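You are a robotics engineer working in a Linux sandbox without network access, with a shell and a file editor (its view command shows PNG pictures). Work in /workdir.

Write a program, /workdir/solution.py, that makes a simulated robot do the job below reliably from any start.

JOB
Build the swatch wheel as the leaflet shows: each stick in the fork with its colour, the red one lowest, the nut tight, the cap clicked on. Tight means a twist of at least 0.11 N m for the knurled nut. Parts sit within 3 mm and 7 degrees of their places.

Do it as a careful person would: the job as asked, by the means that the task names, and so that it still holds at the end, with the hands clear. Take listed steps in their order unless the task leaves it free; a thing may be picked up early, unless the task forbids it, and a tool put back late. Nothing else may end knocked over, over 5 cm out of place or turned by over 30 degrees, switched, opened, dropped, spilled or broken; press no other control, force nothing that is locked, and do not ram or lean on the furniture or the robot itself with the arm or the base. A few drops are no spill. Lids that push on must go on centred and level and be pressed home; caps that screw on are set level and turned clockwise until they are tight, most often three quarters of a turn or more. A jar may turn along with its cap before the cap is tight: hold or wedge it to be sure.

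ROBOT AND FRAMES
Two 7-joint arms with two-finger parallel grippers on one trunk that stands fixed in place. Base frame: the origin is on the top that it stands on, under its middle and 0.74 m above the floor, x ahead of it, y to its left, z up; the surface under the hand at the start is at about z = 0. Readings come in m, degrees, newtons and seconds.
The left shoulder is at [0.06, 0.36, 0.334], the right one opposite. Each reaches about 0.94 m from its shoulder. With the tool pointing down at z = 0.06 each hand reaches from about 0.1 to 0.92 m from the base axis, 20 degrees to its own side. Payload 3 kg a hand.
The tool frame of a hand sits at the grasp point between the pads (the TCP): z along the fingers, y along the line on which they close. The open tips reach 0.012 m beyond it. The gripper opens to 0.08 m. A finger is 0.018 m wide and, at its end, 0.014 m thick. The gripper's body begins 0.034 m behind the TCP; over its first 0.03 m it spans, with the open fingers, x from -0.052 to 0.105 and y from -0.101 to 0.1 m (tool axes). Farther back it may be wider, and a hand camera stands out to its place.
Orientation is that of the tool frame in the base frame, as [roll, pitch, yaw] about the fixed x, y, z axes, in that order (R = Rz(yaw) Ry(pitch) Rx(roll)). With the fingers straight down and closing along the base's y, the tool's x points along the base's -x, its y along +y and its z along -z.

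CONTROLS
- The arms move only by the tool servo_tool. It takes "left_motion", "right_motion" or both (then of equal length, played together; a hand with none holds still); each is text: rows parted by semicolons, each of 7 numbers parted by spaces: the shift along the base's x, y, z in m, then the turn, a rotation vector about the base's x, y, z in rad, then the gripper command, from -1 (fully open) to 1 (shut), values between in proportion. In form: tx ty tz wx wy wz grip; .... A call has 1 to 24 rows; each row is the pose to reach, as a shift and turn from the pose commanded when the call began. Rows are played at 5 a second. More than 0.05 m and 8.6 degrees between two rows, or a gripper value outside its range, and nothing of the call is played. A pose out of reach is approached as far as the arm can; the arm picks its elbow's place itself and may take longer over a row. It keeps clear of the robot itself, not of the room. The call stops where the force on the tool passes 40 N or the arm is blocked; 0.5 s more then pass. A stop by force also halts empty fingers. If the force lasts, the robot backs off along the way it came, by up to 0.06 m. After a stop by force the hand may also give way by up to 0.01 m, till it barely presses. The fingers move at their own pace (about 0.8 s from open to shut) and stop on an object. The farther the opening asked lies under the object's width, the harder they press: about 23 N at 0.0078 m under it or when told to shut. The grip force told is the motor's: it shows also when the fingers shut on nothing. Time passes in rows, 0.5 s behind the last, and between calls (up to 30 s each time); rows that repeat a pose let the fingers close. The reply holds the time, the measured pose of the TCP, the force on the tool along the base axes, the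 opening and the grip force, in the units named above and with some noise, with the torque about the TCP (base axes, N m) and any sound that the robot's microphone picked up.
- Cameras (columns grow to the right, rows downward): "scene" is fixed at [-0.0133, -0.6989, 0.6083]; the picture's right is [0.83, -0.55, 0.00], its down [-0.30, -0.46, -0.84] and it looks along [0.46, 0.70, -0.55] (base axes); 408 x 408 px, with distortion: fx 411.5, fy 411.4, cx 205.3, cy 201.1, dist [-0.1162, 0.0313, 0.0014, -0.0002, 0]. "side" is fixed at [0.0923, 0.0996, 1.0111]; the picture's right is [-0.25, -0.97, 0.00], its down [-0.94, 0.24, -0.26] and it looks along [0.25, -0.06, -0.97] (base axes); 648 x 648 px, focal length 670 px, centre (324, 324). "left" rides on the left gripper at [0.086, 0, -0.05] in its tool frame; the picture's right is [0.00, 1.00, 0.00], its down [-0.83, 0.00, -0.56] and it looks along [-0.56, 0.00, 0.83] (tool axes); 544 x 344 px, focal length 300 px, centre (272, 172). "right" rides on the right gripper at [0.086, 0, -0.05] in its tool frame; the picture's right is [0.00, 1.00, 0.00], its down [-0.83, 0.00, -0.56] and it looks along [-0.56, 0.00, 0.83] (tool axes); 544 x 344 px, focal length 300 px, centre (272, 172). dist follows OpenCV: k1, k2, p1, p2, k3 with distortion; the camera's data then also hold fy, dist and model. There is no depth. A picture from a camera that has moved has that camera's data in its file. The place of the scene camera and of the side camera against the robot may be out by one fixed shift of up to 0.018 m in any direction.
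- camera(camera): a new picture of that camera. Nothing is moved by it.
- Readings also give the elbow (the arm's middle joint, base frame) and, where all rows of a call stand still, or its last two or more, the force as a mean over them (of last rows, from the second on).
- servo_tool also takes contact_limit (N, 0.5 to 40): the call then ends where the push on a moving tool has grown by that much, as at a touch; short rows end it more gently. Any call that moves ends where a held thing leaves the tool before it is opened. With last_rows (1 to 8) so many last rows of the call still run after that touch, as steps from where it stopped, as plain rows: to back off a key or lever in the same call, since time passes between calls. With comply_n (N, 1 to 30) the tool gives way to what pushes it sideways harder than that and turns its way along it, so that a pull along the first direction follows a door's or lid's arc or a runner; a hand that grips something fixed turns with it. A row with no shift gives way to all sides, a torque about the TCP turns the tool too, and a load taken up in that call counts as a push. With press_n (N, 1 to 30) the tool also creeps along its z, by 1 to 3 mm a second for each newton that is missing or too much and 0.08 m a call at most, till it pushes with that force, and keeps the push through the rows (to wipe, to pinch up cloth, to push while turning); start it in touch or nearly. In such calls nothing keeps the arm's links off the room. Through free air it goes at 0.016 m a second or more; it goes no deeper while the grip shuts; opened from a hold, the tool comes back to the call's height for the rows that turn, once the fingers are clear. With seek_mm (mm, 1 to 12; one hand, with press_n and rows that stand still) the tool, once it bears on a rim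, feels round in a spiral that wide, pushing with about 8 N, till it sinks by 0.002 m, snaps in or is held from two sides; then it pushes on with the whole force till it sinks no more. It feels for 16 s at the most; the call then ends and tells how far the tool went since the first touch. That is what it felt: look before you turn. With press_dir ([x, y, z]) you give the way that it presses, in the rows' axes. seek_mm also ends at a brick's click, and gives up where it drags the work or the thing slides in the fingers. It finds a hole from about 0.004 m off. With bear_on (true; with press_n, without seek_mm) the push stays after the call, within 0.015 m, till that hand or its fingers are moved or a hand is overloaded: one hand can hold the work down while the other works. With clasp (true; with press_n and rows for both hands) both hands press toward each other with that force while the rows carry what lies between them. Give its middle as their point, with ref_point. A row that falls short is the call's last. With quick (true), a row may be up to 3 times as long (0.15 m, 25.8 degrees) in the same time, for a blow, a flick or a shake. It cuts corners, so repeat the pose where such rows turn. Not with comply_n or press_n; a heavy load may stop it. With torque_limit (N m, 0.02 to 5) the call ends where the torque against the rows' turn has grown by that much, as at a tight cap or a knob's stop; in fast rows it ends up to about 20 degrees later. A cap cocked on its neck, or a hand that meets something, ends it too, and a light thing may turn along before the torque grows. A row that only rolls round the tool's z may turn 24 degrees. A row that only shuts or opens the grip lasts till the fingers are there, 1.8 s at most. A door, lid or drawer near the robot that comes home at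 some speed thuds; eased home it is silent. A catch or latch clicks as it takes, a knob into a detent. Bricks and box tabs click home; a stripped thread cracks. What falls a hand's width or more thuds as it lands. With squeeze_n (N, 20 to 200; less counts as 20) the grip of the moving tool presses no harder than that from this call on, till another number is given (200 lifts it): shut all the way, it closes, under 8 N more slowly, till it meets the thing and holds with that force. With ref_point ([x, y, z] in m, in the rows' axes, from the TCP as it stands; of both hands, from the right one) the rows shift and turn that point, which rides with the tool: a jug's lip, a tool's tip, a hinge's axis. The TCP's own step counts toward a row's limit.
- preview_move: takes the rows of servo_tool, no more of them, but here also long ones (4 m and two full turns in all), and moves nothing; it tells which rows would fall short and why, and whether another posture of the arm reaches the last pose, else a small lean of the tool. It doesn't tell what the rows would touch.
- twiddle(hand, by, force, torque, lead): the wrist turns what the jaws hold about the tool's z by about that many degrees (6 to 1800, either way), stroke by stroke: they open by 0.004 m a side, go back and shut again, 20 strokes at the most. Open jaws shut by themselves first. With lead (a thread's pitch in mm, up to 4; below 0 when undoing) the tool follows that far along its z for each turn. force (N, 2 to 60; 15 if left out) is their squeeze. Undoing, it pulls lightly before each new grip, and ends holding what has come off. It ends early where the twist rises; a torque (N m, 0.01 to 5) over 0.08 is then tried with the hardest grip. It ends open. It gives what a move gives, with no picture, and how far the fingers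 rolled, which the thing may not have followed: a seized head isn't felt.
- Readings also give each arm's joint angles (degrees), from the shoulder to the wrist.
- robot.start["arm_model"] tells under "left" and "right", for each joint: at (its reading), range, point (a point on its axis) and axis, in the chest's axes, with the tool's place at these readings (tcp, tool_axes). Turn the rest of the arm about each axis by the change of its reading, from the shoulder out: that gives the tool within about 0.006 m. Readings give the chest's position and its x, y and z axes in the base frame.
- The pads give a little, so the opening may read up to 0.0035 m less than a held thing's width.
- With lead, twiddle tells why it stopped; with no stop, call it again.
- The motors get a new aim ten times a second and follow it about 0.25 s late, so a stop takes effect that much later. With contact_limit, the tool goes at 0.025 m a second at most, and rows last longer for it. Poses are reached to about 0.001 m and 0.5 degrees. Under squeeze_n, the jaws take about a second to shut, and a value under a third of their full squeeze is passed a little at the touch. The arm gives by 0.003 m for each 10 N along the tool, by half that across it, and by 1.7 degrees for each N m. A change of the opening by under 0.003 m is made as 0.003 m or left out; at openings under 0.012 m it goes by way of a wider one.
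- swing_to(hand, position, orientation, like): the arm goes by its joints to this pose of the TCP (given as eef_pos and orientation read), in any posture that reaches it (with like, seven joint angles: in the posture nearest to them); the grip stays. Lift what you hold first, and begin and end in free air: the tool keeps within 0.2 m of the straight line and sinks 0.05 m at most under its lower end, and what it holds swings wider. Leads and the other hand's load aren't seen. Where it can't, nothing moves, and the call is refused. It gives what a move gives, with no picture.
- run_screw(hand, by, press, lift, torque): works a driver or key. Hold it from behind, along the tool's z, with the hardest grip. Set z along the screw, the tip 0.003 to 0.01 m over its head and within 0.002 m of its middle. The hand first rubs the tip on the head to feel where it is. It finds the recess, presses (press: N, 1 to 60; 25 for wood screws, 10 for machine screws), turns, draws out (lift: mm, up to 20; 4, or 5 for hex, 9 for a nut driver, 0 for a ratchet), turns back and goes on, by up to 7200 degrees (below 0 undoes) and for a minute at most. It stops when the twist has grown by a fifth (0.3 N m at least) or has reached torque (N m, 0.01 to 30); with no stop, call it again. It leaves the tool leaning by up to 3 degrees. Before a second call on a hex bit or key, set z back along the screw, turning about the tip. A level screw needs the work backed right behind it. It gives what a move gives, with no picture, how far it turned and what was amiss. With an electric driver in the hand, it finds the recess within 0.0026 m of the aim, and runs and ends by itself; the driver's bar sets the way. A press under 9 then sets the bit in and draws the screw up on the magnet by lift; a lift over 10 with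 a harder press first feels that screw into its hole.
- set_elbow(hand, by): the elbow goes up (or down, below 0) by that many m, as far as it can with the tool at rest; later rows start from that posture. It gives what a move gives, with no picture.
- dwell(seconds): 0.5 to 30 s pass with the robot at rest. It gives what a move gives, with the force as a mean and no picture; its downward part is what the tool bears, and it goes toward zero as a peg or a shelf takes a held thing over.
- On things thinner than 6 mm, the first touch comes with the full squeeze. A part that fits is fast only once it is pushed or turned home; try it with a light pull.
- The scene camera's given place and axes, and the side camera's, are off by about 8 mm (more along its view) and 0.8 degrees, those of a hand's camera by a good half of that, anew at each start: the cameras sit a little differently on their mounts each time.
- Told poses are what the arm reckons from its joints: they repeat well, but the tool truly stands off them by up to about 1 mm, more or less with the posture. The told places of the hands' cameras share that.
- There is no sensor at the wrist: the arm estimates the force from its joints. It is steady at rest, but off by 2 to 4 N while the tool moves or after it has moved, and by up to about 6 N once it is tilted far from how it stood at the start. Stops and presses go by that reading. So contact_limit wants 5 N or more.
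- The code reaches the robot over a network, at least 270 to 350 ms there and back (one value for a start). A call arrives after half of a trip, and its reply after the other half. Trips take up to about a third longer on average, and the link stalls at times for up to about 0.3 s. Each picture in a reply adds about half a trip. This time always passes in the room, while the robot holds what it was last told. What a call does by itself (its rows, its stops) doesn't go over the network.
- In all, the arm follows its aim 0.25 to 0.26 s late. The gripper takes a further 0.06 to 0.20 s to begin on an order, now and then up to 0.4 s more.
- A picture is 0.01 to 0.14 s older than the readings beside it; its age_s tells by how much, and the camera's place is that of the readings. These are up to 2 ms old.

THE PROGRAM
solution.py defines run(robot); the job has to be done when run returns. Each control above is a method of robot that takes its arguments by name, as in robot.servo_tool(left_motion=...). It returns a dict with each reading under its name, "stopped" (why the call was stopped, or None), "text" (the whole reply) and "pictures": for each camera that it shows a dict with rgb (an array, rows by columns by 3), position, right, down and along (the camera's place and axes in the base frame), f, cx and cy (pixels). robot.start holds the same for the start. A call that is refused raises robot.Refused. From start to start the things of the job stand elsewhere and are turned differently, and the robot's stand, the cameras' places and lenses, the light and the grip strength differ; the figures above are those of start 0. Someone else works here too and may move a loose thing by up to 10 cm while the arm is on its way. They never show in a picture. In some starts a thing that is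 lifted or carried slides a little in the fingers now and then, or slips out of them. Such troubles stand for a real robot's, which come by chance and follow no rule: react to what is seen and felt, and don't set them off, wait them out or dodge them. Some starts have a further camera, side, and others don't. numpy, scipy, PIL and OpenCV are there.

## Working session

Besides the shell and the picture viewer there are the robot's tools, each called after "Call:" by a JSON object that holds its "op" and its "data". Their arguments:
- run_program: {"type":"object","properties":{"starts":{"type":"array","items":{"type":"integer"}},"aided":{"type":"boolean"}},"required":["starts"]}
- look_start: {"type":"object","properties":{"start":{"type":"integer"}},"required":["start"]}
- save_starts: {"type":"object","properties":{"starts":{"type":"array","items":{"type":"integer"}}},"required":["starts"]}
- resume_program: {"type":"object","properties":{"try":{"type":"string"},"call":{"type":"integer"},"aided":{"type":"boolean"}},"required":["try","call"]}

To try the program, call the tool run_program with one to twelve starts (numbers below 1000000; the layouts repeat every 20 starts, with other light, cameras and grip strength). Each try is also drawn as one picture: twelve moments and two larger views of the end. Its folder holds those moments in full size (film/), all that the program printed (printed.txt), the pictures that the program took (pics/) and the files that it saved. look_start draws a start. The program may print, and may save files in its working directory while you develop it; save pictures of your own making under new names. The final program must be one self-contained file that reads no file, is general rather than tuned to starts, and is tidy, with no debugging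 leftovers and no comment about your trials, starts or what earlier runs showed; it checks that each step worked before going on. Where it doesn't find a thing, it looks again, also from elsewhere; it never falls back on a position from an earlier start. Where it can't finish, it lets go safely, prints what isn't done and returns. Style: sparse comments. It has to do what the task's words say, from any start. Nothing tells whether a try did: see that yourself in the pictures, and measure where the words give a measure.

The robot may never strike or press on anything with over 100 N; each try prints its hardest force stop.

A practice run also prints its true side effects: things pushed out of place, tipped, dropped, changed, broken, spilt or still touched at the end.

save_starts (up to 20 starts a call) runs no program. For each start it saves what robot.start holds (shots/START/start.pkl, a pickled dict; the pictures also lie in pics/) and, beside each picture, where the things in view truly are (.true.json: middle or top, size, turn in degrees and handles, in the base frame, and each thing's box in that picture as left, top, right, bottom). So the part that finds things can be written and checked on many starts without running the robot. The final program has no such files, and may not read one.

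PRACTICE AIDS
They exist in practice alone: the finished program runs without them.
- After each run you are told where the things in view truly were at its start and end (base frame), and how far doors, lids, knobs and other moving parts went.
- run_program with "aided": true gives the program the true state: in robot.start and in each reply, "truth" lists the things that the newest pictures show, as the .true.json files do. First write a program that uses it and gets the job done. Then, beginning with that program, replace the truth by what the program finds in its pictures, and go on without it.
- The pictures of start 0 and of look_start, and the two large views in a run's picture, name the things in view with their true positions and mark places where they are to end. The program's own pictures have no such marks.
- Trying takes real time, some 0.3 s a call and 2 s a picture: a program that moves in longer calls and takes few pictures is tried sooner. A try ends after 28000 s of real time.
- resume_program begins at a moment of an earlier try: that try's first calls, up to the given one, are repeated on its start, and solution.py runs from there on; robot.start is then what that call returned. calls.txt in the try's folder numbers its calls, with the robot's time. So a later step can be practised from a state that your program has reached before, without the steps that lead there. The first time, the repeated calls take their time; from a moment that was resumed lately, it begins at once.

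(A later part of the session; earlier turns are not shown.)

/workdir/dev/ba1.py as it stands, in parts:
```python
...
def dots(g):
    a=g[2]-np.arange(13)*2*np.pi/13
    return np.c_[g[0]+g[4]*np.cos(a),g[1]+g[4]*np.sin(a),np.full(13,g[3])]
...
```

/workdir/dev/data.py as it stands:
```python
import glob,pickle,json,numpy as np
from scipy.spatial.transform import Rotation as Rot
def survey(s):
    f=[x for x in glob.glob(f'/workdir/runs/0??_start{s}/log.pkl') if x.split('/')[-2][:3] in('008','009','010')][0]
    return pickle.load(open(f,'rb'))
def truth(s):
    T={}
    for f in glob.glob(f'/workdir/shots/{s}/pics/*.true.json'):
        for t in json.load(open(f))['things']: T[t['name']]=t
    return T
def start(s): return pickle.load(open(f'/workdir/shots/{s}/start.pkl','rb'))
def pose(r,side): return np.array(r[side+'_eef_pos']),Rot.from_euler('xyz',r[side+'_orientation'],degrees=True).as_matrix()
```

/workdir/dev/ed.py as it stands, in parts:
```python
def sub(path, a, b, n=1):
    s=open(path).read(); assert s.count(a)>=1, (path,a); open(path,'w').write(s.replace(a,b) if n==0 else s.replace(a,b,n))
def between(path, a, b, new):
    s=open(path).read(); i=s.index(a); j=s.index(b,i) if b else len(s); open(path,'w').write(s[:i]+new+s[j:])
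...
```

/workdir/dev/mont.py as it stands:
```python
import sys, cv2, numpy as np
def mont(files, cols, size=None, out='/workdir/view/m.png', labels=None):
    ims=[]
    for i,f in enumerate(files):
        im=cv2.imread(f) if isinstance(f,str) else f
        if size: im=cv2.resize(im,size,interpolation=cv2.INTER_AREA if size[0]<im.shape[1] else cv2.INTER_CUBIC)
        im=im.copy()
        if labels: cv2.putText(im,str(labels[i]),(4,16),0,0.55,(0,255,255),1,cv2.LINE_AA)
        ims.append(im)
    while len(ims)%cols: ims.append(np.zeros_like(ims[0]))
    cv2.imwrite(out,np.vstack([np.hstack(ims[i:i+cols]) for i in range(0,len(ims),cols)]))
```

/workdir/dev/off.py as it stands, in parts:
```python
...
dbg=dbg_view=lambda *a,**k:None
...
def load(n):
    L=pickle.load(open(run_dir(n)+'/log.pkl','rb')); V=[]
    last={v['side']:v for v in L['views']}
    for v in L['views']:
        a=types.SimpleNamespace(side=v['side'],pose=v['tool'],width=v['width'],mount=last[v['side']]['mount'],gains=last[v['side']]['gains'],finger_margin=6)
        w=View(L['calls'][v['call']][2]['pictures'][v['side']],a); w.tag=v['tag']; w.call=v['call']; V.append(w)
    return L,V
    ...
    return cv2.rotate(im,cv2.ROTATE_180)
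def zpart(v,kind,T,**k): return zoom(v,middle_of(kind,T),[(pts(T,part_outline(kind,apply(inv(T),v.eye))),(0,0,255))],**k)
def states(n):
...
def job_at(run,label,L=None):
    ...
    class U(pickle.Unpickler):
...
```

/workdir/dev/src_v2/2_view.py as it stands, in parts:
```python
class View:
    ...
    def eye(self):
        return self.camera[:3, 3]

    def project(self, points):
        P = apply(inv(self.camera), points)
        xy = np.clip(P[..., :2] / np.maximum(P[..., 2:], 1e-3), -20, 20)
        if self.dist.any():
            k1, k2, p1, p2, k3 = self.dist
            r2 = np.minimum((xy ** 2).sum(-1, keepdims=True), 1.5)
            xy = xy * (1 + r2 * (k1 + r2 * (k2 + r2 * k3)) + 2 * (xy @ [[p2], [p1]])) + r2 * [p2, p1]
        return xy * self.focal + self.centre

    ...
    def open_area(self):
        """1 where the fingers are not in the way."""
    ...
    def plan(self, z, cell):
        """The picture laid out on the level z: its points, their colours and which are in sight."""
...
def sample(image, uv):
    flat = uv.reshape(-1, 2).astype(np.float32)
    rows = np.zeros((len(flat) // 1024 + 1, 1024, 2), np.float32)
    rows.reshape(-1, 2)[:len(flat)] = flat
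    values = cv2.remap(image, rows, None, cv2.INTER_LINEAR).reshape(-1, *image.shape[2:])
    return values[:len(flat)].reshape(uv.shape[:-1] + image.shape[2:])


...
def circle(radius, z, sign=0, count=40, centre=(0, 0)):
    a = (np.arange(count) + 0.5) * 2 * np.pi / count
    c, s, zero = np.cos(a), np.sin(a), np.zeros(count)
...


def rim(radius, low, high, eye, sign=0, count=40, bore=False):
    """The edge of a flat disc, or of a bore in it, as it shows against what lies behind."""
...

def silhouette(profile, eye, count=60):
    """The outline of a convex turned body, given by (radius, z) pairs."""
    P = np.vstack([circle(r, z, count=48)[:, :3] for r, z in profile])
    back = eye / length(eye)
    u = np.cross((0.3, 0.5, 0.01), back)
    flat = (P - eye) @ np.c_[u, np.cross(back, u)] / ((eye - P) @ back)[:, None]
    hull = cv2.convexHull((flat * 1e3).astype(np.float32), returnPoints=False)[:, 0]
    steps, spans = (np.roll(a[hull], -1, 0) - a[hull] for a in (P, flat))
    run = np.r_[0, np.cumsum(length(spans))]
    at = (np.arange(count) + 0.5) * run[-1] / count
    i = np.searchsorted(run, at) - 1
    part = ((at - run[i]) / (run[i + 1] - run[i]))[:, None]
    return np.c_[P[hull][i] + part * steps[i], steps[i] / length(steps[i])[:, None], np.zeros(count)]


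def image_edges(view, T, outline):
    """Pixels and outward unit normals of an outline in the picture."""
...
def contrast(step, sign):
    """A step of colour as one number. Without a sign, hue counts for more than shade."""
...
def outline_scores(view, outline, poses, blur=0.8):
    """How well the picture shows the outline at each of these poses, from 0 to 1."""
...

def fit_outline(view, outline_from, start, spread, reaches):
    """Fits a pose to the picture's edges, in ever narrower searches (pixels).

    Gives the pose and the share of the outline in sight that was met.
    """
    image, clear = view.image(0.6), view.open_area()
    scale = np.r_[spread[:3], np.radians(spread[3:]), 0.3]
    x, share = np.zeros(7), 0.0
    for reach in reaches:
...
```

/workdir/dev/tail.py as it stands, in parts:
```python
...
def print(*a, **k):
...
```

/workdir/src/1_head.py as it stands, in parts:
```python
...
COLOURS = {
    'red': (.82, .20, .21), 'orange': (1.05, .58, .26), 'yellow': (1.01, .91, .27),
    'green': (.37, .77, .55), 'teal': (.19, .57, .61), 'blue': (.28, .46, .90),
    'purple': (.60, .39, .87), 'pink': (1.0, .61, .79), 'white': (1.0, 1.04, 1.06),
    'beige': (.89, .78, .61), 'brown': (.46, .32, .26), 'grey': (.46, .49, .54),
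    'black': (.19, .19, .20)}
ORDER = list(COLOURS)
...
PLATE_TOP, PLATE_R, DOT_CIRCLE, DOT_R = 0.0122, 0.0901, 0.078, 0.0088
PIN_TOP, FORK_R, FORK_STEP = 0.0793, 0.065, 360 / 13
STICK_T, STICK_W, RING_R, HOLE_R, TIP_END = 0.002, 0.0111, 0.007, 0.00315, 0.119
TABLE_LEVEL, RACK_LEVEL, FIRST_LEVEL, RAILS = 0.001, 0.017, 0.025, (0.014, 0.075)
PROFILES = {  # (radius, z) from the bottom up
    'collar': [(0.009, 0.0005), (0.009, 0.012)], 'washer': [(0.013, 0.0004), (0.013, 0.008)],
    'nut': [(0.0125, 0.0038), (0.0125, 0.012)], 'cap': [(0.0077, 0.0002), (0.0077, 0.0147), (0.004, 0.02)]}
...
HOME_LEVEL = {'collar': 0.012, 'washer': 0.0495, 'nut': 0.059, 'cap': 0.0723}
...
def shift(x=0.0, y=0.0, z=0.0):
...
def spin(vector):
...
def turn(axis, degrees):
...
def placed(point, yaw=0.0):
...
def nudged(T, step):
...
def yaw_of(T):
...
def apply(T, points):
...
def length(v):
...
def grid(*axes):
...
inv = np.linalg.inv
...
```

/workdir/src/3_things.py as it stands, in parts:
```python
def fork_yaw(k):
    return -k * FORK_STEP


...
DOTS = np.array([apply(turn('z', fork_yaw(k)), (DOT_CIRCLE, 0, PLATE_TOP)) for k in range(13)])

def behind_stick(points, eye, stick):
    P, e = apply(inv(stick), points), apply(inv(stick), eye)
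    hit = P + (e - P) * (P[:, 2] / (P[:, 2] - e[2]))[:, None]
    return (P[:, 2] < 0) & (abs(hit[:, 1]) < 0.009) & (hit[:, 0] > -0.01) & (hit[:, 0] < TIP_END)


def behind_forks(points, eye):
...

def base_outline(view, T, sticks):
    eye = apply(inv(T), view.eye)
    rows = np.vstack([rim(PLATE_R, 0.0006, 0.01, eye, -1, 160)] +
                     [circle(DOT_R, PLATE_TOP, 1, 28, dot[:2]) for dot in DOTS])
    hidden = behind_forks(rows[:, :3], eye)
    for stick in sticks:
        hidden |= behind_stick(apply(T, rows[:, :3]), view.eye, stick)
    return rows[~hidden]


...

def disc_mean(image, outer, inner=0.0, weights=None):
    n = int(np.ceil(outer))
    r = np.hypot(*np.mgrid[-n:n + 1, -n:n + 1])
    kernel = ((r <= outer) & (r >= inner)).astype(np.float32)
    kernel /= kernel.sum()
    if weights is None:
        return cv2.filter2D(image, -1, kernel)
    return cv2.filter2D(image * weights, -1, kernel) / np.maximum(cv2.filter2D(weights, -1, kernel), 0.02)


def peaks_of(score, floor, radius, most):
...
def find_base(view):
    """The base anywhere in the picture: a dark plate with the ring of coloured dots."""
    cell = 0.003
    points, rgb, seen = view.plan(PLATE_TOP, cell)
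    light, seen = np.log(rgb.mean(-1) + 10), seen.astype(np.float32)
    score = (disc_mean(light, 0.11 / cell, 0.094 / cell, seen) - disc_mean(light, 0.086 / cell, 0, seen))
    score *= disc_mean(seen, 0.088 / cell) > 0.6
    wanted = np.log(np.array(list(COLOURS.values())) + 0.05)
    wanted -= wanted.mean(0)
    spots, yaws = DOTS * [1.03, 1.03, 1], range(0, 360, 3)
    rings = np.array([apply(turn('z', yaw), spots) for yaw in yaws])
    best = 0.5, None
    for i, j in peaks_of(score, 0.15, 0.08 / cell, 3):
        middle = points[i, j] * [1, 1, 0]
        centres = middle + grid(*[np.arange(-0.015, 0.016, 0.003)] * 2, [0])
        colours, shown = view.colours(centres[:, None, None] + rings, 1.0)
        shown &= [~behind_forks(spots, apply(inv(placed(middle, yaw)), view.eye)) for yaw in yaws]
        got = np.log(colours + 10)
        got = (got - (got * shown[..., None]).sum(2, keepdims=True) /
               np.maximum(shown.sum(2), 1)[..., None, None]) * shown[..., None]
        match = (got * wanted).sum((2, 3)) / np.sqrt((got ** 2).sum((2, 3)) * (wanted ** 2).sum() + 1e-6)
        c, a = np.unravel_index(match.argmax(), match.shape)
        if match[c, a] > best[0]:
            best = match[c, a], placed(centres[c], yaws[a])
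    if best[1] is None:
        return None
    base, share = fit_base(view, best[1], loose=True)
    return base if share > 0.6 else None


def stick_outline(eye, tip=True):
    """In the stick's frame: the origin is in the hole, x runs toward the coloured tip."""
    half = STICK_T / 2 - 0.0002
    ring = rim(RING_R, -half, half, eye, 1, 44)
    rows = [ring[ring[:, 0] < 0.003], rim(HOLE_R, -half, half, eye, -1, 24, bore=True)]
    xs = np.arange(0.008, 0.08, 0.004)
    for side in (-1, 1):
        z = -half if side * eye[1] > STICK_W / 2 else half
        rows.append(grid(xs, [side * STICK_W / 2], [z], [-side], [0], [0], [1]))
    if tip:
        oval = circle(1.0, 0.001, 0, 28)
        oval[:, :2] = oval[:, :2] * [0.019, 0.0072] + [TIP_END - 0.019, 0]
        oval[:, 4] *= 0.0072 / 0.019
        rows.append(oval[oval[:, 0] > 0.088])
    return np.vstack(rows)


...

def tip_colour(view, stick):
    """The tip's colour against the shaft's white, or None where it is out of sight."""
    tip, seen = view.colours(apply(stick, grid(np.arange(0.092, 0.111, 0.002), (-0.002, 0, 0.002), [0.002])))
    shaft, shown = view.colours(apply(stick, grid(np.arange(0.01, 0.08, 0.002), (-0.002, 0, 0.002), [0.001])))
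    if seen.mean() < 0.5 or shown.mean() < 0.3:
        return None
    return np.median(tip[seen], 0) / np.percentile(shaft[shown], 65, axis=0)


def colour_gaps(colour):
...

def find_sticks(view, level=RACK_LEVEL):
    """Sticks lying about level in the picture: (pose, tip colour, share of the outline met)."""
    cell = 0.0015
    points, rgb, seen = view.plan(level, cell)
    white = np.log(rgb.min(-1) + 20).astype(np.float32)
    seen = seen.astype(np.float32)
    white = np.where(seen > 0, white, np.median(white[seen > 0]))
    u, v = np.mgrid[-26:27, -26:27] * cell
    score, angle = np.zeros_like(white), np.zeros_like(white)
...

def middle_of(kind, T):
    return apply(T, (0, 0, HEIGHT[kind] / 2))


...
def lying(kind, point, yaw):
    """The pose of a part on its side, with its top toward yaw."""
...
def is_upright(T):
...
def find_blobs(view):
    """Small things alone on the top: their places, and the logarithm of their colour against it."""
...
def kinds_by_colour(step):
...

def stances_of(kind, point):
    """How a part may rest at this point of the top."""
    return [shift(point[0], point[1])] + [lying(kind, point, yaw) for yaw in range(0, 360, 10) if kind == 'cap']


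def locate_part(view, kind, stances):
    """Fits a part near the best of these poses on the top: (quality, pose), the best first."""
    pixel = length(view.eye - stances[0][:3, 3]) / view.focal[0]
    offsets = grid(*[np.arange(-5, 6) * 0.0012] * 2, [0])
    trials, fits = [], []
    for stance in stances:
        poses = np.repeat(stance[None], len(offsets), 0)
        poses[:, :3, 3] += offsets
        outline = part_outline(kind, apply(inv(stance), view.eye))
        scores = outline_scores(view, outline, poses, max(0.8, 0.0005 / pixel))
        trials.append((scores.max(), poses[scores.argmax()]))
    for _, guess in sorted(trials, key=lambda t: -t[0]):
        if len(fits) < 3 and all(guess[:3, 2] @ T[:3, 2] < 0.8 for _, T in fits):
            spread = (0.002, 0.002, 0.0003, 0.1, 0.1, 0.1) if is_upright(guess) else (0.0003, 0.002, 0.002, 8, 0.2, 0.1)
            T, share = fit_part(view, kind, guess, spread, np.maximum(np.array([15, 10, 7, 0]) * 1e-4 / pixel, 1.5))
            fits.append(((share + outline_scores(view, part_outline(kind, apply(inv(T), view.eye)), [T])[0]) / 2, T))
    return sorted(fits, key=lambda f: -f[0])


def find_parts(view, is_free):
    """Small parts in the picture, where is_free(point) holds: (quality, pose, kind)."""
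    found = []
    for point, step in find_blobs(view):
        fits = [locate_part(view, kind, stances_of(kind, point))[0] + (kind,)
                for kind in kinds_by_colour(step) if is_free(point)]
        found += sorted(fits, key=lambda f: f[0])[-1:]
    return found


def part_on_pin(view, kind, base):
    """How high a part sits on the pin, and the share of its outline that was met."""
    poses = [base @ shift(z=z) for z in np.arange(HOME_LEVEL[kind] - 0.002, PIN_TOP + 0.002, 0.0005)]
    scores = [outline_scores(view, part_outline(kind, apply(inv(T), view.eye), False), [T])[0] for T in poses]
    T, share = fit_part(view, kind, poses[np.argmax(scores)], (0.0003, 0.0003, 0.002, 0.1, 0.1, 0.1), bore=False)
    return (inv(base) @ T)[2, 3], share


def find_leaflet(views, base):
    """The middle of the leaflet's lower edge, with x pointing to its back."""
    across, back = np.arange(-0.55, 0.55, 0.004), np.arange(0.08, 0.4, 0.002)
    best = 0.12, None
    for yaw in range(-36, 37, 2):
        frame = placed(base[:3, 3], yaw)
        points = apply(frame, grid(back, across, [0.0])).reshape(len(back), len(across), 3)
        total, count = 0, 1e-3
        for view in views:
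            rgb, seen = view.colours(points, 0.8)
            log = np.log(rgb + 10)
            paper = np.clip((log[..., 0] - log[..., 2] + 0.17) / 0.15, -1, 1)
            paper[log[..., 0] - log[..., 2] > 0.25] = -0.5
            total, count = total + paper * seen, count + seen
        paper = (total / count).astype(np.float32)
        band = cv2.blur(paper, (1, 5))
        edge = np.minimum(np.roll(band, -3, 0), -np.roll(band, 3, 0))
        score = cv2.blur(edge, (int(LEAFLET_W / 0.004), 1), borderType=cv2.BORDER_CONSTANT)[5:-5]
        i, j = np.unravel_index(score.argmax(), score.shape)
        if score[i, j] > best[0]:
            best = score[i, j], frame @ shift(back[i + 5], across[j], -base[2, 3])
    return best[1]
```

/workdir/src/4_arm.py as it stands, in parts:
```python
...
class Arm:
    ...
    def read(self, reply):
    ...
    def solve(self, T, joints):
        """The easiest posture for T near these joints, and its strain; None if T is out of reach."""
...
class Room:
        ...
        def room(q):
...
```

View /workdir/view/a.png

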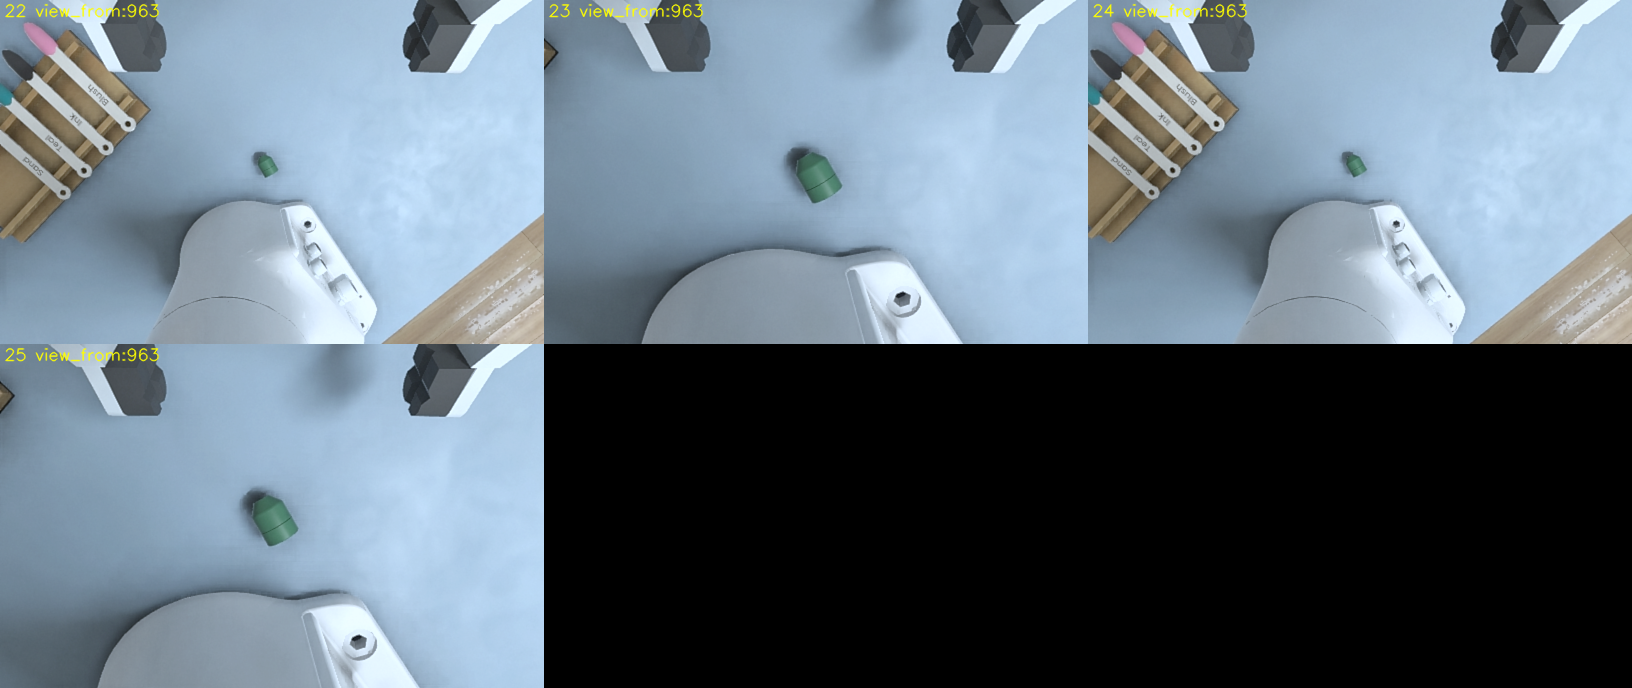

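```bash
cd /workdir; grep -E "^\[(15[0-9]|16[0-9]|17[0-9]|180)\]" runs/038_start104/dbg.txt | grep -v "left out" | tr -s ' ' | sed 's/F \[[^]]*\]//' | cut -c1-150 | sed -n '8,48p'; echo; grep -E "^\[(50[0-9]|51[0-4])\]" runs/038_start107/dbg.txt | tr -s ' ' | sed 's/F \[[^]]*\]//' | cut -c1-170 | tail -16
```

```text
[156] ==== STEP ready nut
[156] ==== STEP ready cap
[157] l [243.3 238.8 428.8] w 0.0396  q [ 19. -64.7 -7.6 155.8 21.6 92.8 -93.2] 
[158] l [280.1 419.6 700.1] w 0.0396  q [-13.5 -39.8 -0.7 97. -0.5 122.6 -59.5] 
[159] r [ 430.6 -378. 395.7] w 0.0799  q [ -6. -26.4 -1.5 134.4 8.9 83.5 -15.6] 
[160] r [ 582.3 -335.8 52. ] w 0.0799  q [ -6.4 33.2 4. 115. 20. 55. 27.4] 
[161] r [ 582.1 -335.9 52.1] w 0.0799  q [ -6.4 33.1 4. 115.1 20. 54.9 27.3] 
[162] view 43 view_from
[163] r [ 602.9 -356.1 120.1] w 0.0799  q [ -7.5 28. 2.8 111. 18.2 64.3 28.8] 
[164] r [ 564.4 -346.6 105.4] w 0.0799  q [ -0.4 16.7 1.6 134.4 2.1 32.1 -86.7] 
[165] r [ 525.9 -337.5 52. ] w 0.0799  q [ -45.2 33.5 27.7 144.7 -60.9 -12.4 -187. ] 
[166] r [ 526. -337.5 51.9] w 0.0799  q [ -45.3 33.6 27.7 144.7 -60.9 -12.4 -186.9] 
[167] view 44 view_from
[167] examine cap [ 549.35 -299.71 7.72] [ 0.36 -0.93 -0. ] [0.49 0.34 0.35 0.49 0.39 0.36]
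[167] PLAN cap right 0.53 lean -22 [ 2. 0. 16.5] [ -6.95 18.11 4.2 128.93 26.81 45.46 -134.76] [-28.33 22.47 6.05 126.19 47.23 63.65 33.5 ]
[168] r [ 505.4 -358.1 119.7] w 0.0799  q [ -84.8 33.4 63.6 152.8 -57.3 3.5 -195.8] 
[168] >> Setback: the right arm finds no clear way
[168] >> Setback: the cap is nowhere to be seen
[169] r [ 539.2 -328.5 229.9] w 0.0799  q [-69.2 -18.3 72.2 143. 41. 40.5 107.3] 
[170] r [ 539.2 -328.4 229.9] w 0.0799  q [-69.2 -18.3 72.2 143. 41. 40.5 107.2] 
[171] view 45 view_from
[171] search found cap [ 549.89 -299.22 7.71]
[172] r [ 582.8 -335.4 51.6] w 0.0799  q [ -6.9 33.2 4.6 115. 19.7 54.9 27.8] 
[173] r [ 582.8 -335.4 51.9] w 0.0799  q [ -7. 33.2 4.7 115. 19.7 54.8 27.9] 
[174] view 46 view_from
[175] r [ 602.9 -356. 120. ] w 0.0799  q [ -8.1 28. 3.5 111. 17.9 64.1 29.3] 
[176] r [ 565.3 -347.1 106.2] w 0.0799  q [ -1. 16.7 2.1 134.2 2.7 32.2 -87.4] 
[177] r [ 525.9 -337.9 51.7] w 0.0799  q [ -44.2 33.5 26.5 144.4 -62.2 -13.1 -185.5] 
[178] r [ 525.9 -337.9 51.6] w 0.0799  q [ -44.3 33.5 26.6 144.4 -62.1 -13. -185.4] 
[179] view 47 view_from
[179] examine cap [ 549.68 -299.34 7.74] [ 0.35 -0.94 -0. ] [0.47 0.35 0.35 0.47 0.37 0.37]
[179] PLAN cap right 1.38 lean 44 [ 2. 0. 16.88] [-17.97 27.52 5.93 116.2 36.27 67.88 34.08] [ -5.74 7.03 3.7 149.06 67.83 18.29 -111.39]
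[180] r [ 505.6 -358.2 119.7] w 0.0799  q [ -84.8 33.5 63.3 152.6 -59.1 3.4 -194.4] 
[180] >> Setback: the right arm finds no clear way
[180] ==== STEP collar
[180] PLAN collar left 0.1 lean 0 [ 0. 0. 14.] [ 75.03 15.6 -0. 135.23 -0. 29.17 95.03] [ 57.63 10.95 -0. 140.42 -0. 28.63 57.63]
[180] >> Setback: the right arm finds no clear way
[180] >> Setback: the collar is nowhere to be seen

[502] l [280.3 420. 700. ] w 0.0338  q [-13.4 -39.6 -0.9 96.8 -0.3 122.9 -59.4] 
[503] r [ 425.3 -405.4 426.5] w 0.016  q [ -6.6 -34.7 -0.3 137.9 -0.3 77. -29.5] 
[504] r [ 570.5 -390.8 114.2] w 0.016  q [ -5.9 15.5 2.3 135.4 -1.7 29. -2.1] 
[505] r [ 570.3 -390.9 114.2] w 0.0392  q [ -5.9 15.5 2.3 135.4 -1.6 28.9 -2.2] 
[506] view 120 take
[506] part nut [ 569.96 -390.03 -0.05] [-0.25 0.67 -0.05] 0.9583
[507] r [ 569.9 -389.7 38.3] w 0.0392  q [ -3.2 26.7 -0.2 133.7 -0.3 19.5 -3. ] 
[508] view 121 take
[508] part nut [ 569.36 -389.74 -0.15] [-0.59 0.29 -0.09] 0.9348
[509] r [ 569.2 -389.7 13.9] w 0.0392  q [ -3.2 30.5 -0.2 132.7 -0.2 16.6 -3. ] 
[510] r [ 569.2 -389.8 14. ] w 0.0236  q [ -3.2 30.5 -0.2 132.7 -0.2 16.6 -3. ] 
[511] r [ 569. -389.5 33.8] w 0.0236  q [ -3.2 27.3 -0.2 133.7 -0.3 18.8 -3. ] 
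[512] r [ 569.8 -389.5 113.4] w 0.0236  q [ -3.1 15.5 -0.2 135.6 -0.2 28.8 -3. ] 
[512] >> Setback: the right arm finds no clear way
[513] r [ 569.7 -390.2 112.4] w 0.0236  q [ -4.2 15.7 0.7 135.5 -0.1 28.7 -48.1] 
[514] r [ 569.7 -390.1 112.5] w 0.0236  q [ -4.2 15.7 0.8 135.5 -0.1 28.7 -48. ] 
```

```bash
cd /workdir/dev; python3 - <<'E'
from off import *
L,V=load('038_start104')
job=job_at('038_start104','collar',L); room=job.room
print(room.arms[1].limits.T)
T=room.loose['cap']; ims=[]
for i in (43,44,45,46):
    v=V[i]; q,U=locate_part(v,'cap',[T])[0]; ims.append(zpart(v,'cap',U,size=400,span=.05)); print(i,q,U[:3,3]*1e3,U[:3,2])
mont(ims,4,None,'/workdir/view/a.png')
E
grep -h examine ../runs/03[568]*/dbg.txt | tr -s ' ' | cut -c1-130 | awk 'NR%2==0' | head -20
```

```text
[[-164.  -99. -164.    6. -164.  -33. -209.]
 [ 164.   99.  164.  174.  164.  179.  119.]]
43 0.5785096626694644 [ 549.39 -299.72    7.77] [ 0.35 -0.94 -0.  ]
44 0.40814125980133875 [ 550.16 -299.67    7.73] [ 0.36 -0.93 -0.  ]
45 0.7502019558105426 [ 549.9  -299.21    7.75] [ 0.34 -0.94 -0.  ]
46 0.5734898561818322 [ 549.67 -299.32    7.75] [ 0.35 -0.94 -0.  ]
[102] examine cap [(np.float64(0.41), array([-0.5, -0.9, 0. ])), (np.float64(0.39), array([ 0.9, 0.4, -0. ])), (np.float64(0.34), 
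[92] examine cap [ 418.08 -494.04 7.64] [-0.99 0.11 -0. ] [0.9 0.57 0.53 0.9 0.59 0.53 0.9 0.59 0.53]
[141] examine cap [ 241.99 -535.29 7.86] [-0.86 0.51 -0. ] [0.87 0.6 0.5 0.88 0.5 0.46 0.88 0.6 0.5 ]
[218] examine cap [211.07 169.35 -0.05] [-0. 0. 1.] [0.65 0.42 0.37 0.66 0.39 0.39]
[102] examine cap [ 509.46 -431.96 0.15] [-0. 0. 1.] [0.73 0.46 0.39 0.73 0.47 0.39 0.73 0.45 0.38]
[140] examine cap [206.37 -18.41 7.57] [ 0.03 -1. -0. ] [0.76 0.51 0.45 0.76 0.51 0.46 0.76 0.46 0.43]
[135] examine cap [ 251.06 -228.57 7.73] [ 0.87 -0.5 -0. ] [0.5 0.34 0.26 0.51 0.34 0.32 0.51 0.32 0.34]
[167] examine cap [ 549.35 -299.71 7.72] [ 0.36 -0.93 -0. ] [0.49 0.34 0.35 0.49 0.39 0.36]
[67] examine cap [ 139.6 -127.96 7.75] [ 0.83 0.56 -0. ] [0.78 0.54 0.44]
[139] examine cap [ 478.82 -379.83 7.66] [-1. -0.09 -0. ] [0.85 0.6 0.49 0.85 0.6 0.49 0.85 0.6 0.5 ]
[110] examine cap [ 341.73 -264.83 7.46] [-0.99 -0.15 -0. ] [0.85 0.41 0.53 0.84 0.53 0.38 0.84 0.54 0.39]
[169] examine cap [ 187.56 -150.3 0.06] [-0. -0. 1.] [0.8 0.51 0.47 0.8 0.51 0.46]
[104] examine cap [ 112.8 -450.93 7.65] [ 0.97 -0.25 -0. ] [0.91 0.63 0.45]
[560] examine cap [ 112.51 -450.86 7.75] [ 0.97 -0.25 -0. ] [0.91 0.62 0.5 ]
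[574] examine cap [ 112.53 -450.92 7.74] [ 0.97 -0.25 -0. ] [0.9 0.63 0.46]
[588] examine cap [ 112.65 -450.92 7.69] [ 0.97 -0.25 -0. ] [0.92 0.63 0.48]
[140] examine cap [190.41 -32.1 0.16] [-0. 0. 1.] [0.75 0.49 0.47 0.75 0.51 0.42 0.75 0.46 0.5 ]
[120] examine cap [ 514.27 -348.75 7.57] [-0.03 -1. 0. ] [0.75 0.44 0.45 0.74 0.39 0.4 0.74 0.46 0.38]
```

View /workdir/view/a.png

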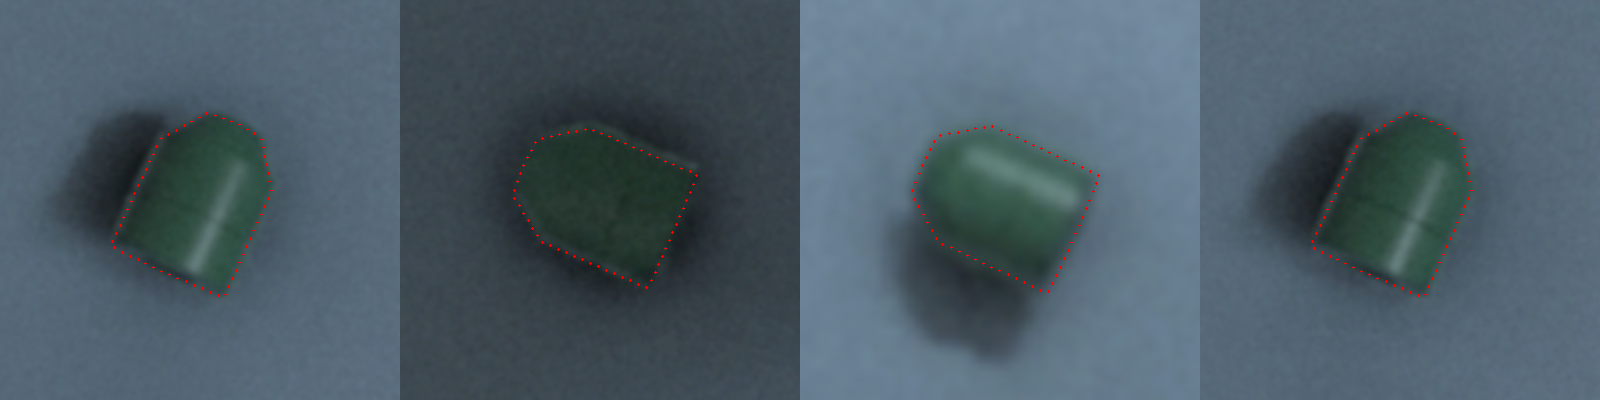

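```bash
cd /workdir; cp -r src dev/src_v3; cat dev/ed.py; cd dev; python3 - <<'E'
from ed import *
# ---- view
sub(W,'''    def project(self, points):''','''    def eye_in(self, T):
        return apply(inv(T), self.eye)

    def project(self, points):''')
between(W,'def fit_outline(','def fork_yaw(','''def find_edges(view, T, outline, reach):
    """The rows of an outline that are in sight, their normals, the edge's place along these, and how clear it is."""
    uv, normal = image_edges(view, T, outline)
    seen = sample(view.open_area(), uv) > 0.5
    outline, uv, normal, image = outline[seen], uv[seen], normal[seen], view.image(0.6)
    steps = np.arange(-reach - 1, reach + 1.1, 0.5)
    spots = uv[:, None] + steps[:, None] * normal[:, None]
    beside = normal[:, None, ::-1] * [0.8, -0.8]
    profile = sum(sample(image, spots + k * beside) for k in (-1, 0, 1)) / 3
    slope = contrast(profile[:, :-2] - profile[:, 2:], outline[:, 6:])
    left, mid, right = slope[:, :-2], slope[:, 1:-1], slope[:, 2:]
    peaks = np.where((mid >= left) & (mid > right), mid, 0)
    best = (peaks * np.exp(-(steps[2:-2] / reach) ** 2)).argmax(1)
    left, mid, right, peak = (a[np.arange(len(best)), best] for a in (left, mid, right, peaks))
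    offset = steps[2:-2][best] + 0.25 * np.clip((right - left) / np.maximum(2 * mid - left - right, 1e-6), -1, 1)
    dimness = np.clip(120 / (profile.mean((1, 2)) + 20), 1, 1.6)
    return outline, normal, (uv * normal).sum(1) + offset, np.clip((peak * dimness - 1.5) / 6, 0, 1)


def fit_outline(views, outline_from, start, spread, reaches=(4, 3, 2, 1.5)):
    """Fits a pose to the pictures' edges, in ever narrower searches (pixels).

    Gives the pose and the share of the outline in sight that was met.
    """
    def misses(x):
        T, glow = nudged(start, x * scale), x[6] * scale[6]
        return np.concatenate([(view.project(apply(T, outline[:, :3])) * normal).sum(1) + outline[:, 6] * glow - target
                               for view, (outline, normal, target, _) in zip(views, edges)])

    scale, x = np.r_[spread[:3], np.radians(spread[3:]), 0.3], np.zeros(7)
    for reach in reaches:
        pose = nudged(start, x * scale)
        edges = [find_edges(view, pose, outline_from(view, pose), reach) for view in views]
        trust, tolerance = np.concatenate([e[3] for e in edges]), max(0.35, 0.2 * reach)
        if len(trust) < 8:
            return pose, 0.0
        for _ in range(4):
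            miss = misses(x)
            J = np.array([misses(x + 1e-3 * e) - miss for e in np.eye(7)]).T / 1e-3
            weight = trust / (1 + (miss / tolerance) ** 2) / (2 * tolerance) ** 2
            x = x - np.linalg.solve(J.T @ (J * weight[:, None]) + np.eye(7), J.T @ (weight * miss) + x)
    return nudged(start, x * scale), float((trust * (abs(misses(x)) < 0.9)).mean())


''') if 'def fork_yaw(' in open(W).read() else None
E
tail -5 ../src/2_view.py; head -3 ../src/3_things.py
```

```text
def sub(path, a, b, n=1):
    s=open(path).read(); assert s.count(a)>=1, (path,a); open(path,'w').write(s.replace(a,b) if n==0 else s.replace(a,b,n))
def between(path, a, b, new):
    s=open(path).read(); i=s.index(a); j=s.index(b,i) if b else len(s); open(path,'w').write(s[:i]+new+s[j:])
H,W,T,A,K,P,J=['/workdir/src/%s.py'%n for n in ('1_head','2_view','3_things','4_arm','5_look','6_plan','7_job')]
            x = x - np.linalg.solve(J.T @ (J * weight[:, None]) + np.eye(7), J.T @ (weight * miss) + x)
        share = float((trust * (abs(misses(x)) < 0.9)).mean())
    return nudged(start, x * scale), share


def fork_yaw(k):
    return -k * FORK_STEP
```

```bash
cd /workdir/dev; python3 - <<'E'
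from ed import *
between(W,'def fit_outline(',None,'''def find_edges(view, T, outline, reach):
    """The rows of an outline that are in sight, their normals, the edge's place along these, and how clear it is."""
    uv, normal = image_edges(view, T, outline)
    seen = sample(view.open_area(), uv) > 0.5
    outline, uv, normal, image = outline[seen], uv[seen], normal[seen], view.image(0.6)
    steps = np.arange(-reach - 1, reach + 1.1, 0.5)
    spots = uv[:, None] + steps[:, None] * normal[:, None]
    beside = normal[:, None, ::-1] * [0.8, -0.8]
    profile = sum(sample(image, spots + k * beside) for k in (-1, 0, 1)) / 3
    slope = contrast(profile[:, :-2] - profile[:, 2:], outline[:, 6:])
    left, mid, right = slope[:, :-2], slope[:, 1:-1], slope[:, 2:]
    peaks = np.where((mid >= left) & (mid > right), mid, 0)
    best = (peaks * np.exp(-(steps[2:-2] / reach) ** 2)).argmax(1)
    left, mid, right, peak = (a[np.arange(len(best)), best] for a in (left, mid, right, peaks))
    offset = steps[2:-2][best] + 0.25 * np.clip((right - left) / np.maximum(2 * mid - left - right, 1e-6), -1, 1)
    dimness = np.clip(120 / (profile.mean((1, 2)) + 20), 1, 1.6)
    return outline, normal, (uv * normal).sum(1) + offset, np.clip((peak * dimness - 1.5) / 6, 0, 1)


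def fit_outline(views, outline_from, start, spread, reaches=(4, 3, 2, 1.5)):
    """Fits a pose to the pictures' edges, in ever narrower searches (pixels).

    outline_from takes the eye in the thing's frame. Gives the pose and the share of the outline in sight that was met.
    """
    def misses(x):
        T, glow = nudged(start, x * scale), x[6] * scale[6]
        return np.concatenate([(view.project(apply(T, outline[:, :3])) * normal).sum(1) + outline[:, 6] * glow - target
                               for view, (outline, normal, target, _) in zip(views, edges)])

    scale, x = np.r_[spread[:3], np.radians(spread[3:]), 0.3], np.zeros(7)
    for reach in reaches:
        pose = nudged(start, x * scale)
        edges = [find_edges(view, pose, outline_from(view.eye_in(pose)), reach) for view in views]
        trust, tolerance = np.concatenate([e[3] for e in edges]), max(0.35, 0.2 * reach)
        if len(trust) < 8:
            return pose, 0.0
        for _ in range(4):
            miss = misses(x)
            J = np.array([misses(x + 1e-3 * e) - miss for e in np.eye(7)]).T / 1e-3
            weight = trust / (1 + (miss / tolerance) ** 2) / (2 * tolerance) ** 2
            x = x - np.linalg.solve(J.T @ (J * weight[:, None]) + np.eye(7), J.T @ (weight * miss) + x)
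    return nudged(start, x * scale), float((trust * (abs(misses(x)) < 0.9)).mean())


''')
between(T,'def base_outline(','def disc_mean(','''def base_outline(eye, sticks=()):
    """In the base's frame, less what the forks and these sticks hide."""
    rows = np.vstack([rim(PLATE_R, 0.0006, 0.01, eye, -1, 160)] +
                     [circle(DOT_R, PLATE_TOP, 1, 28, dot[:2]) for dot in DOTS])
    hidden = behind_forks(rows[:, :3], eye)
    for stick in sticks:
        hidden |= behind_stick(rows[:, :3], eye, stick)
    return rows[~hidden]


def fit_base(view, guess, sticks=(), loose=False):
    """The base's pose from its rim and dots. With loose, the camera's place is in doubt too."""
    spread = (0.01, 0.01, 0.01, 0.7, 0.7, 4) if loose else (0.005, 0.005, 0.001, 0.03, 0.03, 3)
    return fit_outline([view], partial(base_outline, sticks=sticks), guess, spread, (8, 5, 3, 2, 1.5))


def find_base_near(view, guess, sticks=(), loose=False):
    poses = [shift(*step) @ guess for step in grid(*[np.arange(-8, 9) * 0.003] * 2, [0])]
    scores = outline_scores(view, base_outline(view.eye_in(guess), sticks), poses, 2.0)
    return fit_base(view, poses[scores.argmax()], sticks, loose)


''')
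sub(T,"apply(inv(placed(middle, yaw)), view.eye)","view.eye_in(placed(middle, yaw))")
between(T,'def stick_outline(','def tip_colour(','''def stick_outline(eye):
    """In the stick's frame: the origin is in the hole, x runs toward the coloured tip."""
    half = STICK_T / 2 - 0.0002
    ring = rim(RING_R, -half, half, eye, 1, 44)
    rows = [ring[ring[:, 0] < 0.003], rim(HOLE_R, -half, half, eye, -1, 24, bore=True)]
    for side in (-1, 1):
        z = -half if side * eye[1] > STICK_W / 2 else half
        rows.append(grid(np.arange(0.008, 0.08, 0.004), [side * STICK_W / 2], [z], [-side], [0], [0], [1]))
    oval = circle(1.0, 0.001, 0, 28)
    oval[:, :2] = oval[:, :2] * [0.019, 0.0072] + [TIP_END - 0.019, 0]
    oval[:, 4] *= 0.0072 / 0.019
    return np.vstack(rows + [oval[oval[:, 0] > 0.088]])


def ring_outline(eye):
    """The ring end of a stick in the hand, whose shadow may make it darker than what lies below."""
    rows = stick_outline(eye)
    return rows[rows[:, 0] < 0.03] * [1, 1, 1, 1, 1, 1, 0]


''')
between(T,'def find_sticks(','def middle_of(','''def find_ridges(view):
    """Long white strips in the picture: a point of each, on the racks' level, and its heading."""
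    cell = 0.0015
    points, rgb, seen = view.plan(RACK_LEVEL, cell)
    white = np.log(rgb.min(-1) + 20).astype(np.float32)
    white = np.where(seen, white, np.median(white[seen]))
    u, v = np.mgrid[-26:27, -26:27] * cell
    score, angle = np.zeros_like(white), np.zeros_like(white)
    for yaw in range(0, 180, 6):
        c, s = np.cos(np.radians(yaw)), np.sin(np.radians(yaw))
        band = np.clip((0.004 - abs(v * c - u * s)) / cell, 0, 1) * (abs(u * c + v * s) < 0.036)
        mean = cv2.filter2D(white, -1, (band / band.sum()).astype(np.float32))
        flanks = [cv2.warpAffine(mean, np.array([[1, 0, d * c], [0, 1, -d * s]]), mean.shape[::-1],
                                 borderMode=cv2.BORDER_REPLICATE) for d in (-0.011 / cell, 0.011 / cell)]
        ridge = mean - np.maximum(*flanks)
        angle[ridge > score] = yaw
        score = np.maximum(score, ridge)
    return [(points[i, j], angle[i, j]) for i, j in peaks_of(score * seen, 0.06, 0.015 / cell, 70)]


def find_sticks(view, levels=(RACK_LEVEL,), known=(), least=0.78):
    """Sticks that seem to lie at one of these levels, but the known ones: (pose, tip colour, share met)."""
    slides = np.array([turn('z', a) @ shift(x) for x in np.arange(-0.08, -0.005, 0.001) for a in (-2, 0, 2)])
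    found = []
    for point, heading in find_ridges(view):
        below, trials = view.at_level(point, -0.01)[None], []
        if any(behind_stick(below, view.eye, T, 0.005)[0] for T in list(known) + [f[0] for f in found if f[2] > 0.78]):
            continue
        for level, yaw in itertools.product(levels, (heading, heading + 180)):
            line = placed(view.at_level(point, level), yaw)
            scores = outline_scores(view, stick_outline(view.eye_in(line)), line @ slides)
            trials.append((scores.max(), line @ slides[scores.argmax()]))
        best, guess = max(trials, key=lambda t: t[0])
        if best > 0.3:
            spread = (0.003, 0.003, 0.0007 if len(levels) == 1 else 0.008, 0.3, 0.5, 3)
            stick, share = fit_outline([view], stick_outline, guess, spread, (3, 3, 2, 1.5))
            colour = tip_colour(view, stick)
            if share > least and colour is not None:
                found.append((stick, colour, share))
    return found


def locate_stick(views, guess):
    """Settles the height and slope of a stick that the first view shows at guess: (pose, share met)."""
    poses, levels = [], np.arange(0.001, 0.085, 0.002)
    for ring_level, tip_level in grid(levels, levels):
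        ring = views[0].at_level(guess[:3, 3], ring_level)
        x, y, z = way = views[0].at_level(apply(guess, (0.1, 0, 0)), tip_level) - ring
        if abs(length(way) - 0.1) < 0.008:
            poses.append(placed(ring, np.degrees(np.arctan2(y, x))) @ spin((0, -np.arcsin(z / length(way)), 0)))
    if not poses:
        return guess, 0.0
    scores = sum(outline_scores(view, stick_outline(view.eye_in(guess)), poses, 1.5) for view in views)
    T, share = fit_outline(views, stick_outline, poses[scores.argmax()], (0.003, 0.003, 0.003, 2, 3, 3), (6, 4, 3, 2, 1.5))
    for level in (TABLE_LEVEL, RACK_LEVEL):
        if abs(apply(T, [(0, 0, 0), (0.08, 0, 0)])[:, 2] - level).max() < 0.0013:
            T = placed((*T[:2, 3], level), yaw_of(T))
    return T, share


def part_outline(kind, eye, bore=True):
    """In the part's frame: the origin is in the middle of its underside, z runs along its bore."""
    rows, (radius, height) = [silhouette(PROFILES[kind], eye)], PROFILES[kind][-1]
    if kind != 'cap' and eye[2] > height + 0.3 * length(eye):
        top = circle(radius - 0.0001, height, count=48)
        rows.append(top[((eye - top[:, :3])[:, :2] * top[:, :2]).sum(1) > 0.002 * radius])
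        if bore:
            rows.append(circle(0.0027, height - (0 if kind == 'nut' else 0.0006), -1, 24))
    return np.vstack(rows)


''')
sub(T,'''def behind_stick(points, eye, stick):''','''def behind_stick(points, eye, stick, half_width=0.009):''')
sub(T,'(abs(hit[:, 1]) < 0.009)','(abs(hit[:, 1]) < half_width)')
sub(W,'''    def project(self, points):''','''    def at_level(self, point, z):
        """The point of that level which shows in the same pixel."""
        return self.eye + (point - self.eye) * (self.eye[2] - z) / (self.eye[2] - point[2])

    def project(self, points):''')
sub(W,"def silhouette(profile, eye, count=60):","def silhouette(profile, eye, count=80):")
between(T,'def stances_of(','def find_leaflet(','''def stances_of(kind, point):
    """How a part may rest at this point of the top."""
    return [shift(point[0], point[1])] + [lying(kind, point, yaw) for yaw in range(0, 360, 10 if kind == 'cap' else 20)]


def locate_part(view, kind, stances, reach=0.006):
    """Fits a part near the best of these poses on the top: (quality, pose), the best first."""
    pixel = length(view.eye - stances[0][:3, 3]) / view.focal[0]
    offsets = grid(*[np.arange(-reach, reach + 0.001, 0.0012)] * 2, [0])
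    trials, fits = [], []
    for stance in stances:
        poses = np.repeat(stance[None], len(offsets), 0)
        poses[:, :3, 3] += offsets
        scores = outline_scores(view, part_outline(kind, view.eye_in(stance)), poses, max(0.8, 0.0005 / pixel))
        trials.append((scores.max() + upright_bonus(kind, stance), poses[scores.argmax()]))
    for _, guess in sorted(trials, key=lambda t: -t[0]):
        if len(fits) < 3 and all(guess[:3, 2] @ T[:3, 2] < 0.8 for _, T in fits):
            spread = (0.002, 0.002, 0.0003, 0.1, 0.1, 0.1) if is_upright(guess) else (0.0003, 0.002, 0.002, 8, 0.2, 0.1)
            reaches = np.maximum(np.array([0.0015, 0.001, 0.0007, 0]) / pixel, 1.5)
            T, share = fit_outline([view], partial(part_outline, kind), guess, spread, reaches)
            fits.append(((share + outline_scores(view, part_outline(kind, view.eye_in(T)), [T])[0]) / 2, T))
    return sorted(fits, key=lambda f: -f[0] - upright_bonus(kind, f[1]))


def upright_bonus(kind, T):
    return 0.1 * (kind != 'cap' and is_upright(T))


def find_parts(view, is_free):
    """Small parts in the picture, where is_free(point) holds: (quality, pose, kind)."""
    found = []
    for point, step in find_blobs(view):
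        fits = [locate_part(view, kind, stances_of(kind, point))[0] + (kind,)
                for kind in kinds_by_colour(step) if is_free(point)]
        found += sorted(fits, key=lambda f: f[0] + upright_bonus(f[2], f[1]))[-1:]
    return found


def part_on_pin(view, kind, base):
    """How high a part sits on the pin, and the share of its outline that was met."""
    outline_from = partial(part_outline, kind, bore=False)
    poses = [base @ shift(z=z) for z in np.arange(HOME_LEVEL[kind] - 0.002, PIN_TOP + 0.002, 0.0005)]
    scores = [outline_scores(view, outline_from(view.eye_in(T)), [T])[0] for T in poses]
    T, share = fit_outline([view], outline_from, poses[np.argmax(scores)], (0.0003, 0.0003, 0.002, 0.1, 0.1, 0.1))
    return (inv(base) @ T)[2, 3], share


''')
E
sed -i 's/apply(inv(T),v.eye)/v.eye_in(T)/' off.py
cat > t33.py <<'E'
from off import *
import re
# tip colours at pick
worst=[]
for f in glob.glob('/workdir/runs/03[568]_*/dbg.txt'):
    if '104' in f or '108' in f: continue
    prev=None
    for l in open(f):
        m=re.match(r'\[\d+\] stick (\w+) \[(.*?)\] ([\d.]+) (\[.*\]|None)',l)
        if m:
            first=prev!=m[1]; prev=m[1] if first else None
            if m[4]=='None': worst.append((first,-1,-1,m[1],float(m[3]))); continue
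            g=colour_gaps(np.array(m[4][1:-1].split(),float)); k=ORDER.index(m[1]); worst.append((first,g[k],g[k]-g.min(),m[1],float(m[3])))
for first in (True,False):
    w=[x for x in worst if x[0]==first]; print(first,len(w),'none',sum(x[1]<0 for x in w),'gap',np.percentile([x[1] for x in w],[50,90,99,100]),'excess',[(x[3],round(x[1],2),round(x[2],2)) for x in sorted(w,key=lambda x:-x[2])[:6]],'share',np.percentile([x[4] for x in w],[0,1,10]))
G=np.array([colour_gaps(np.array(c)) for c in COLOURS.values()])+9*np.eye(13); print({c:(ORDER[g.argmin()],g.min().round(2)) for c,g in zip(ORDER,G)})
E
python3 t33.py | sed 's/np.float64//g'
```

```text
True 140 none 1 gap [0.05 0.12 0.21 0.22] excess [('purple', (0.15), (0.0)), ('red', (0.12), (0.0)), ('orange', (0.04), (0.0)), ('yellow', (0.07), (0.0)), ('green', (0.02), (0.0)), ('teal', (0.12), (0.0))] share [0.87 0.88 0.94]
False 140 none 58 gap [0.11 0.31 0.4  0.42] excess [('teal', (0.42), (0.15)), ('red', (0.36), (0.12)), ('grey', (0.37), (0.11)), ('red', (0.41), (0.11)), ('red', (0.35), (0.09)), ('red', (0.39), (0.08))] share [0.76 0.82 0.89]
{'red': ('brown', (0.56)), 'orange': ('yellow', (0.34)), 'yellow': ('orange', (0.34)), 'green': ('grey', (0.38)), 'teal': ('blue', (0.39)), 'blue': ('teal', (0.39)), 'purple': ('grey', (0.43)), 'pink': ('beige', (0.31)), 'white': ('beige', (0.38)), 'beige': ('pink', (0.31)), 'brown': ('grey', (0.47)), 'grey': ('green', (0.38)), 'black': ('brown', (0.48))}
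```

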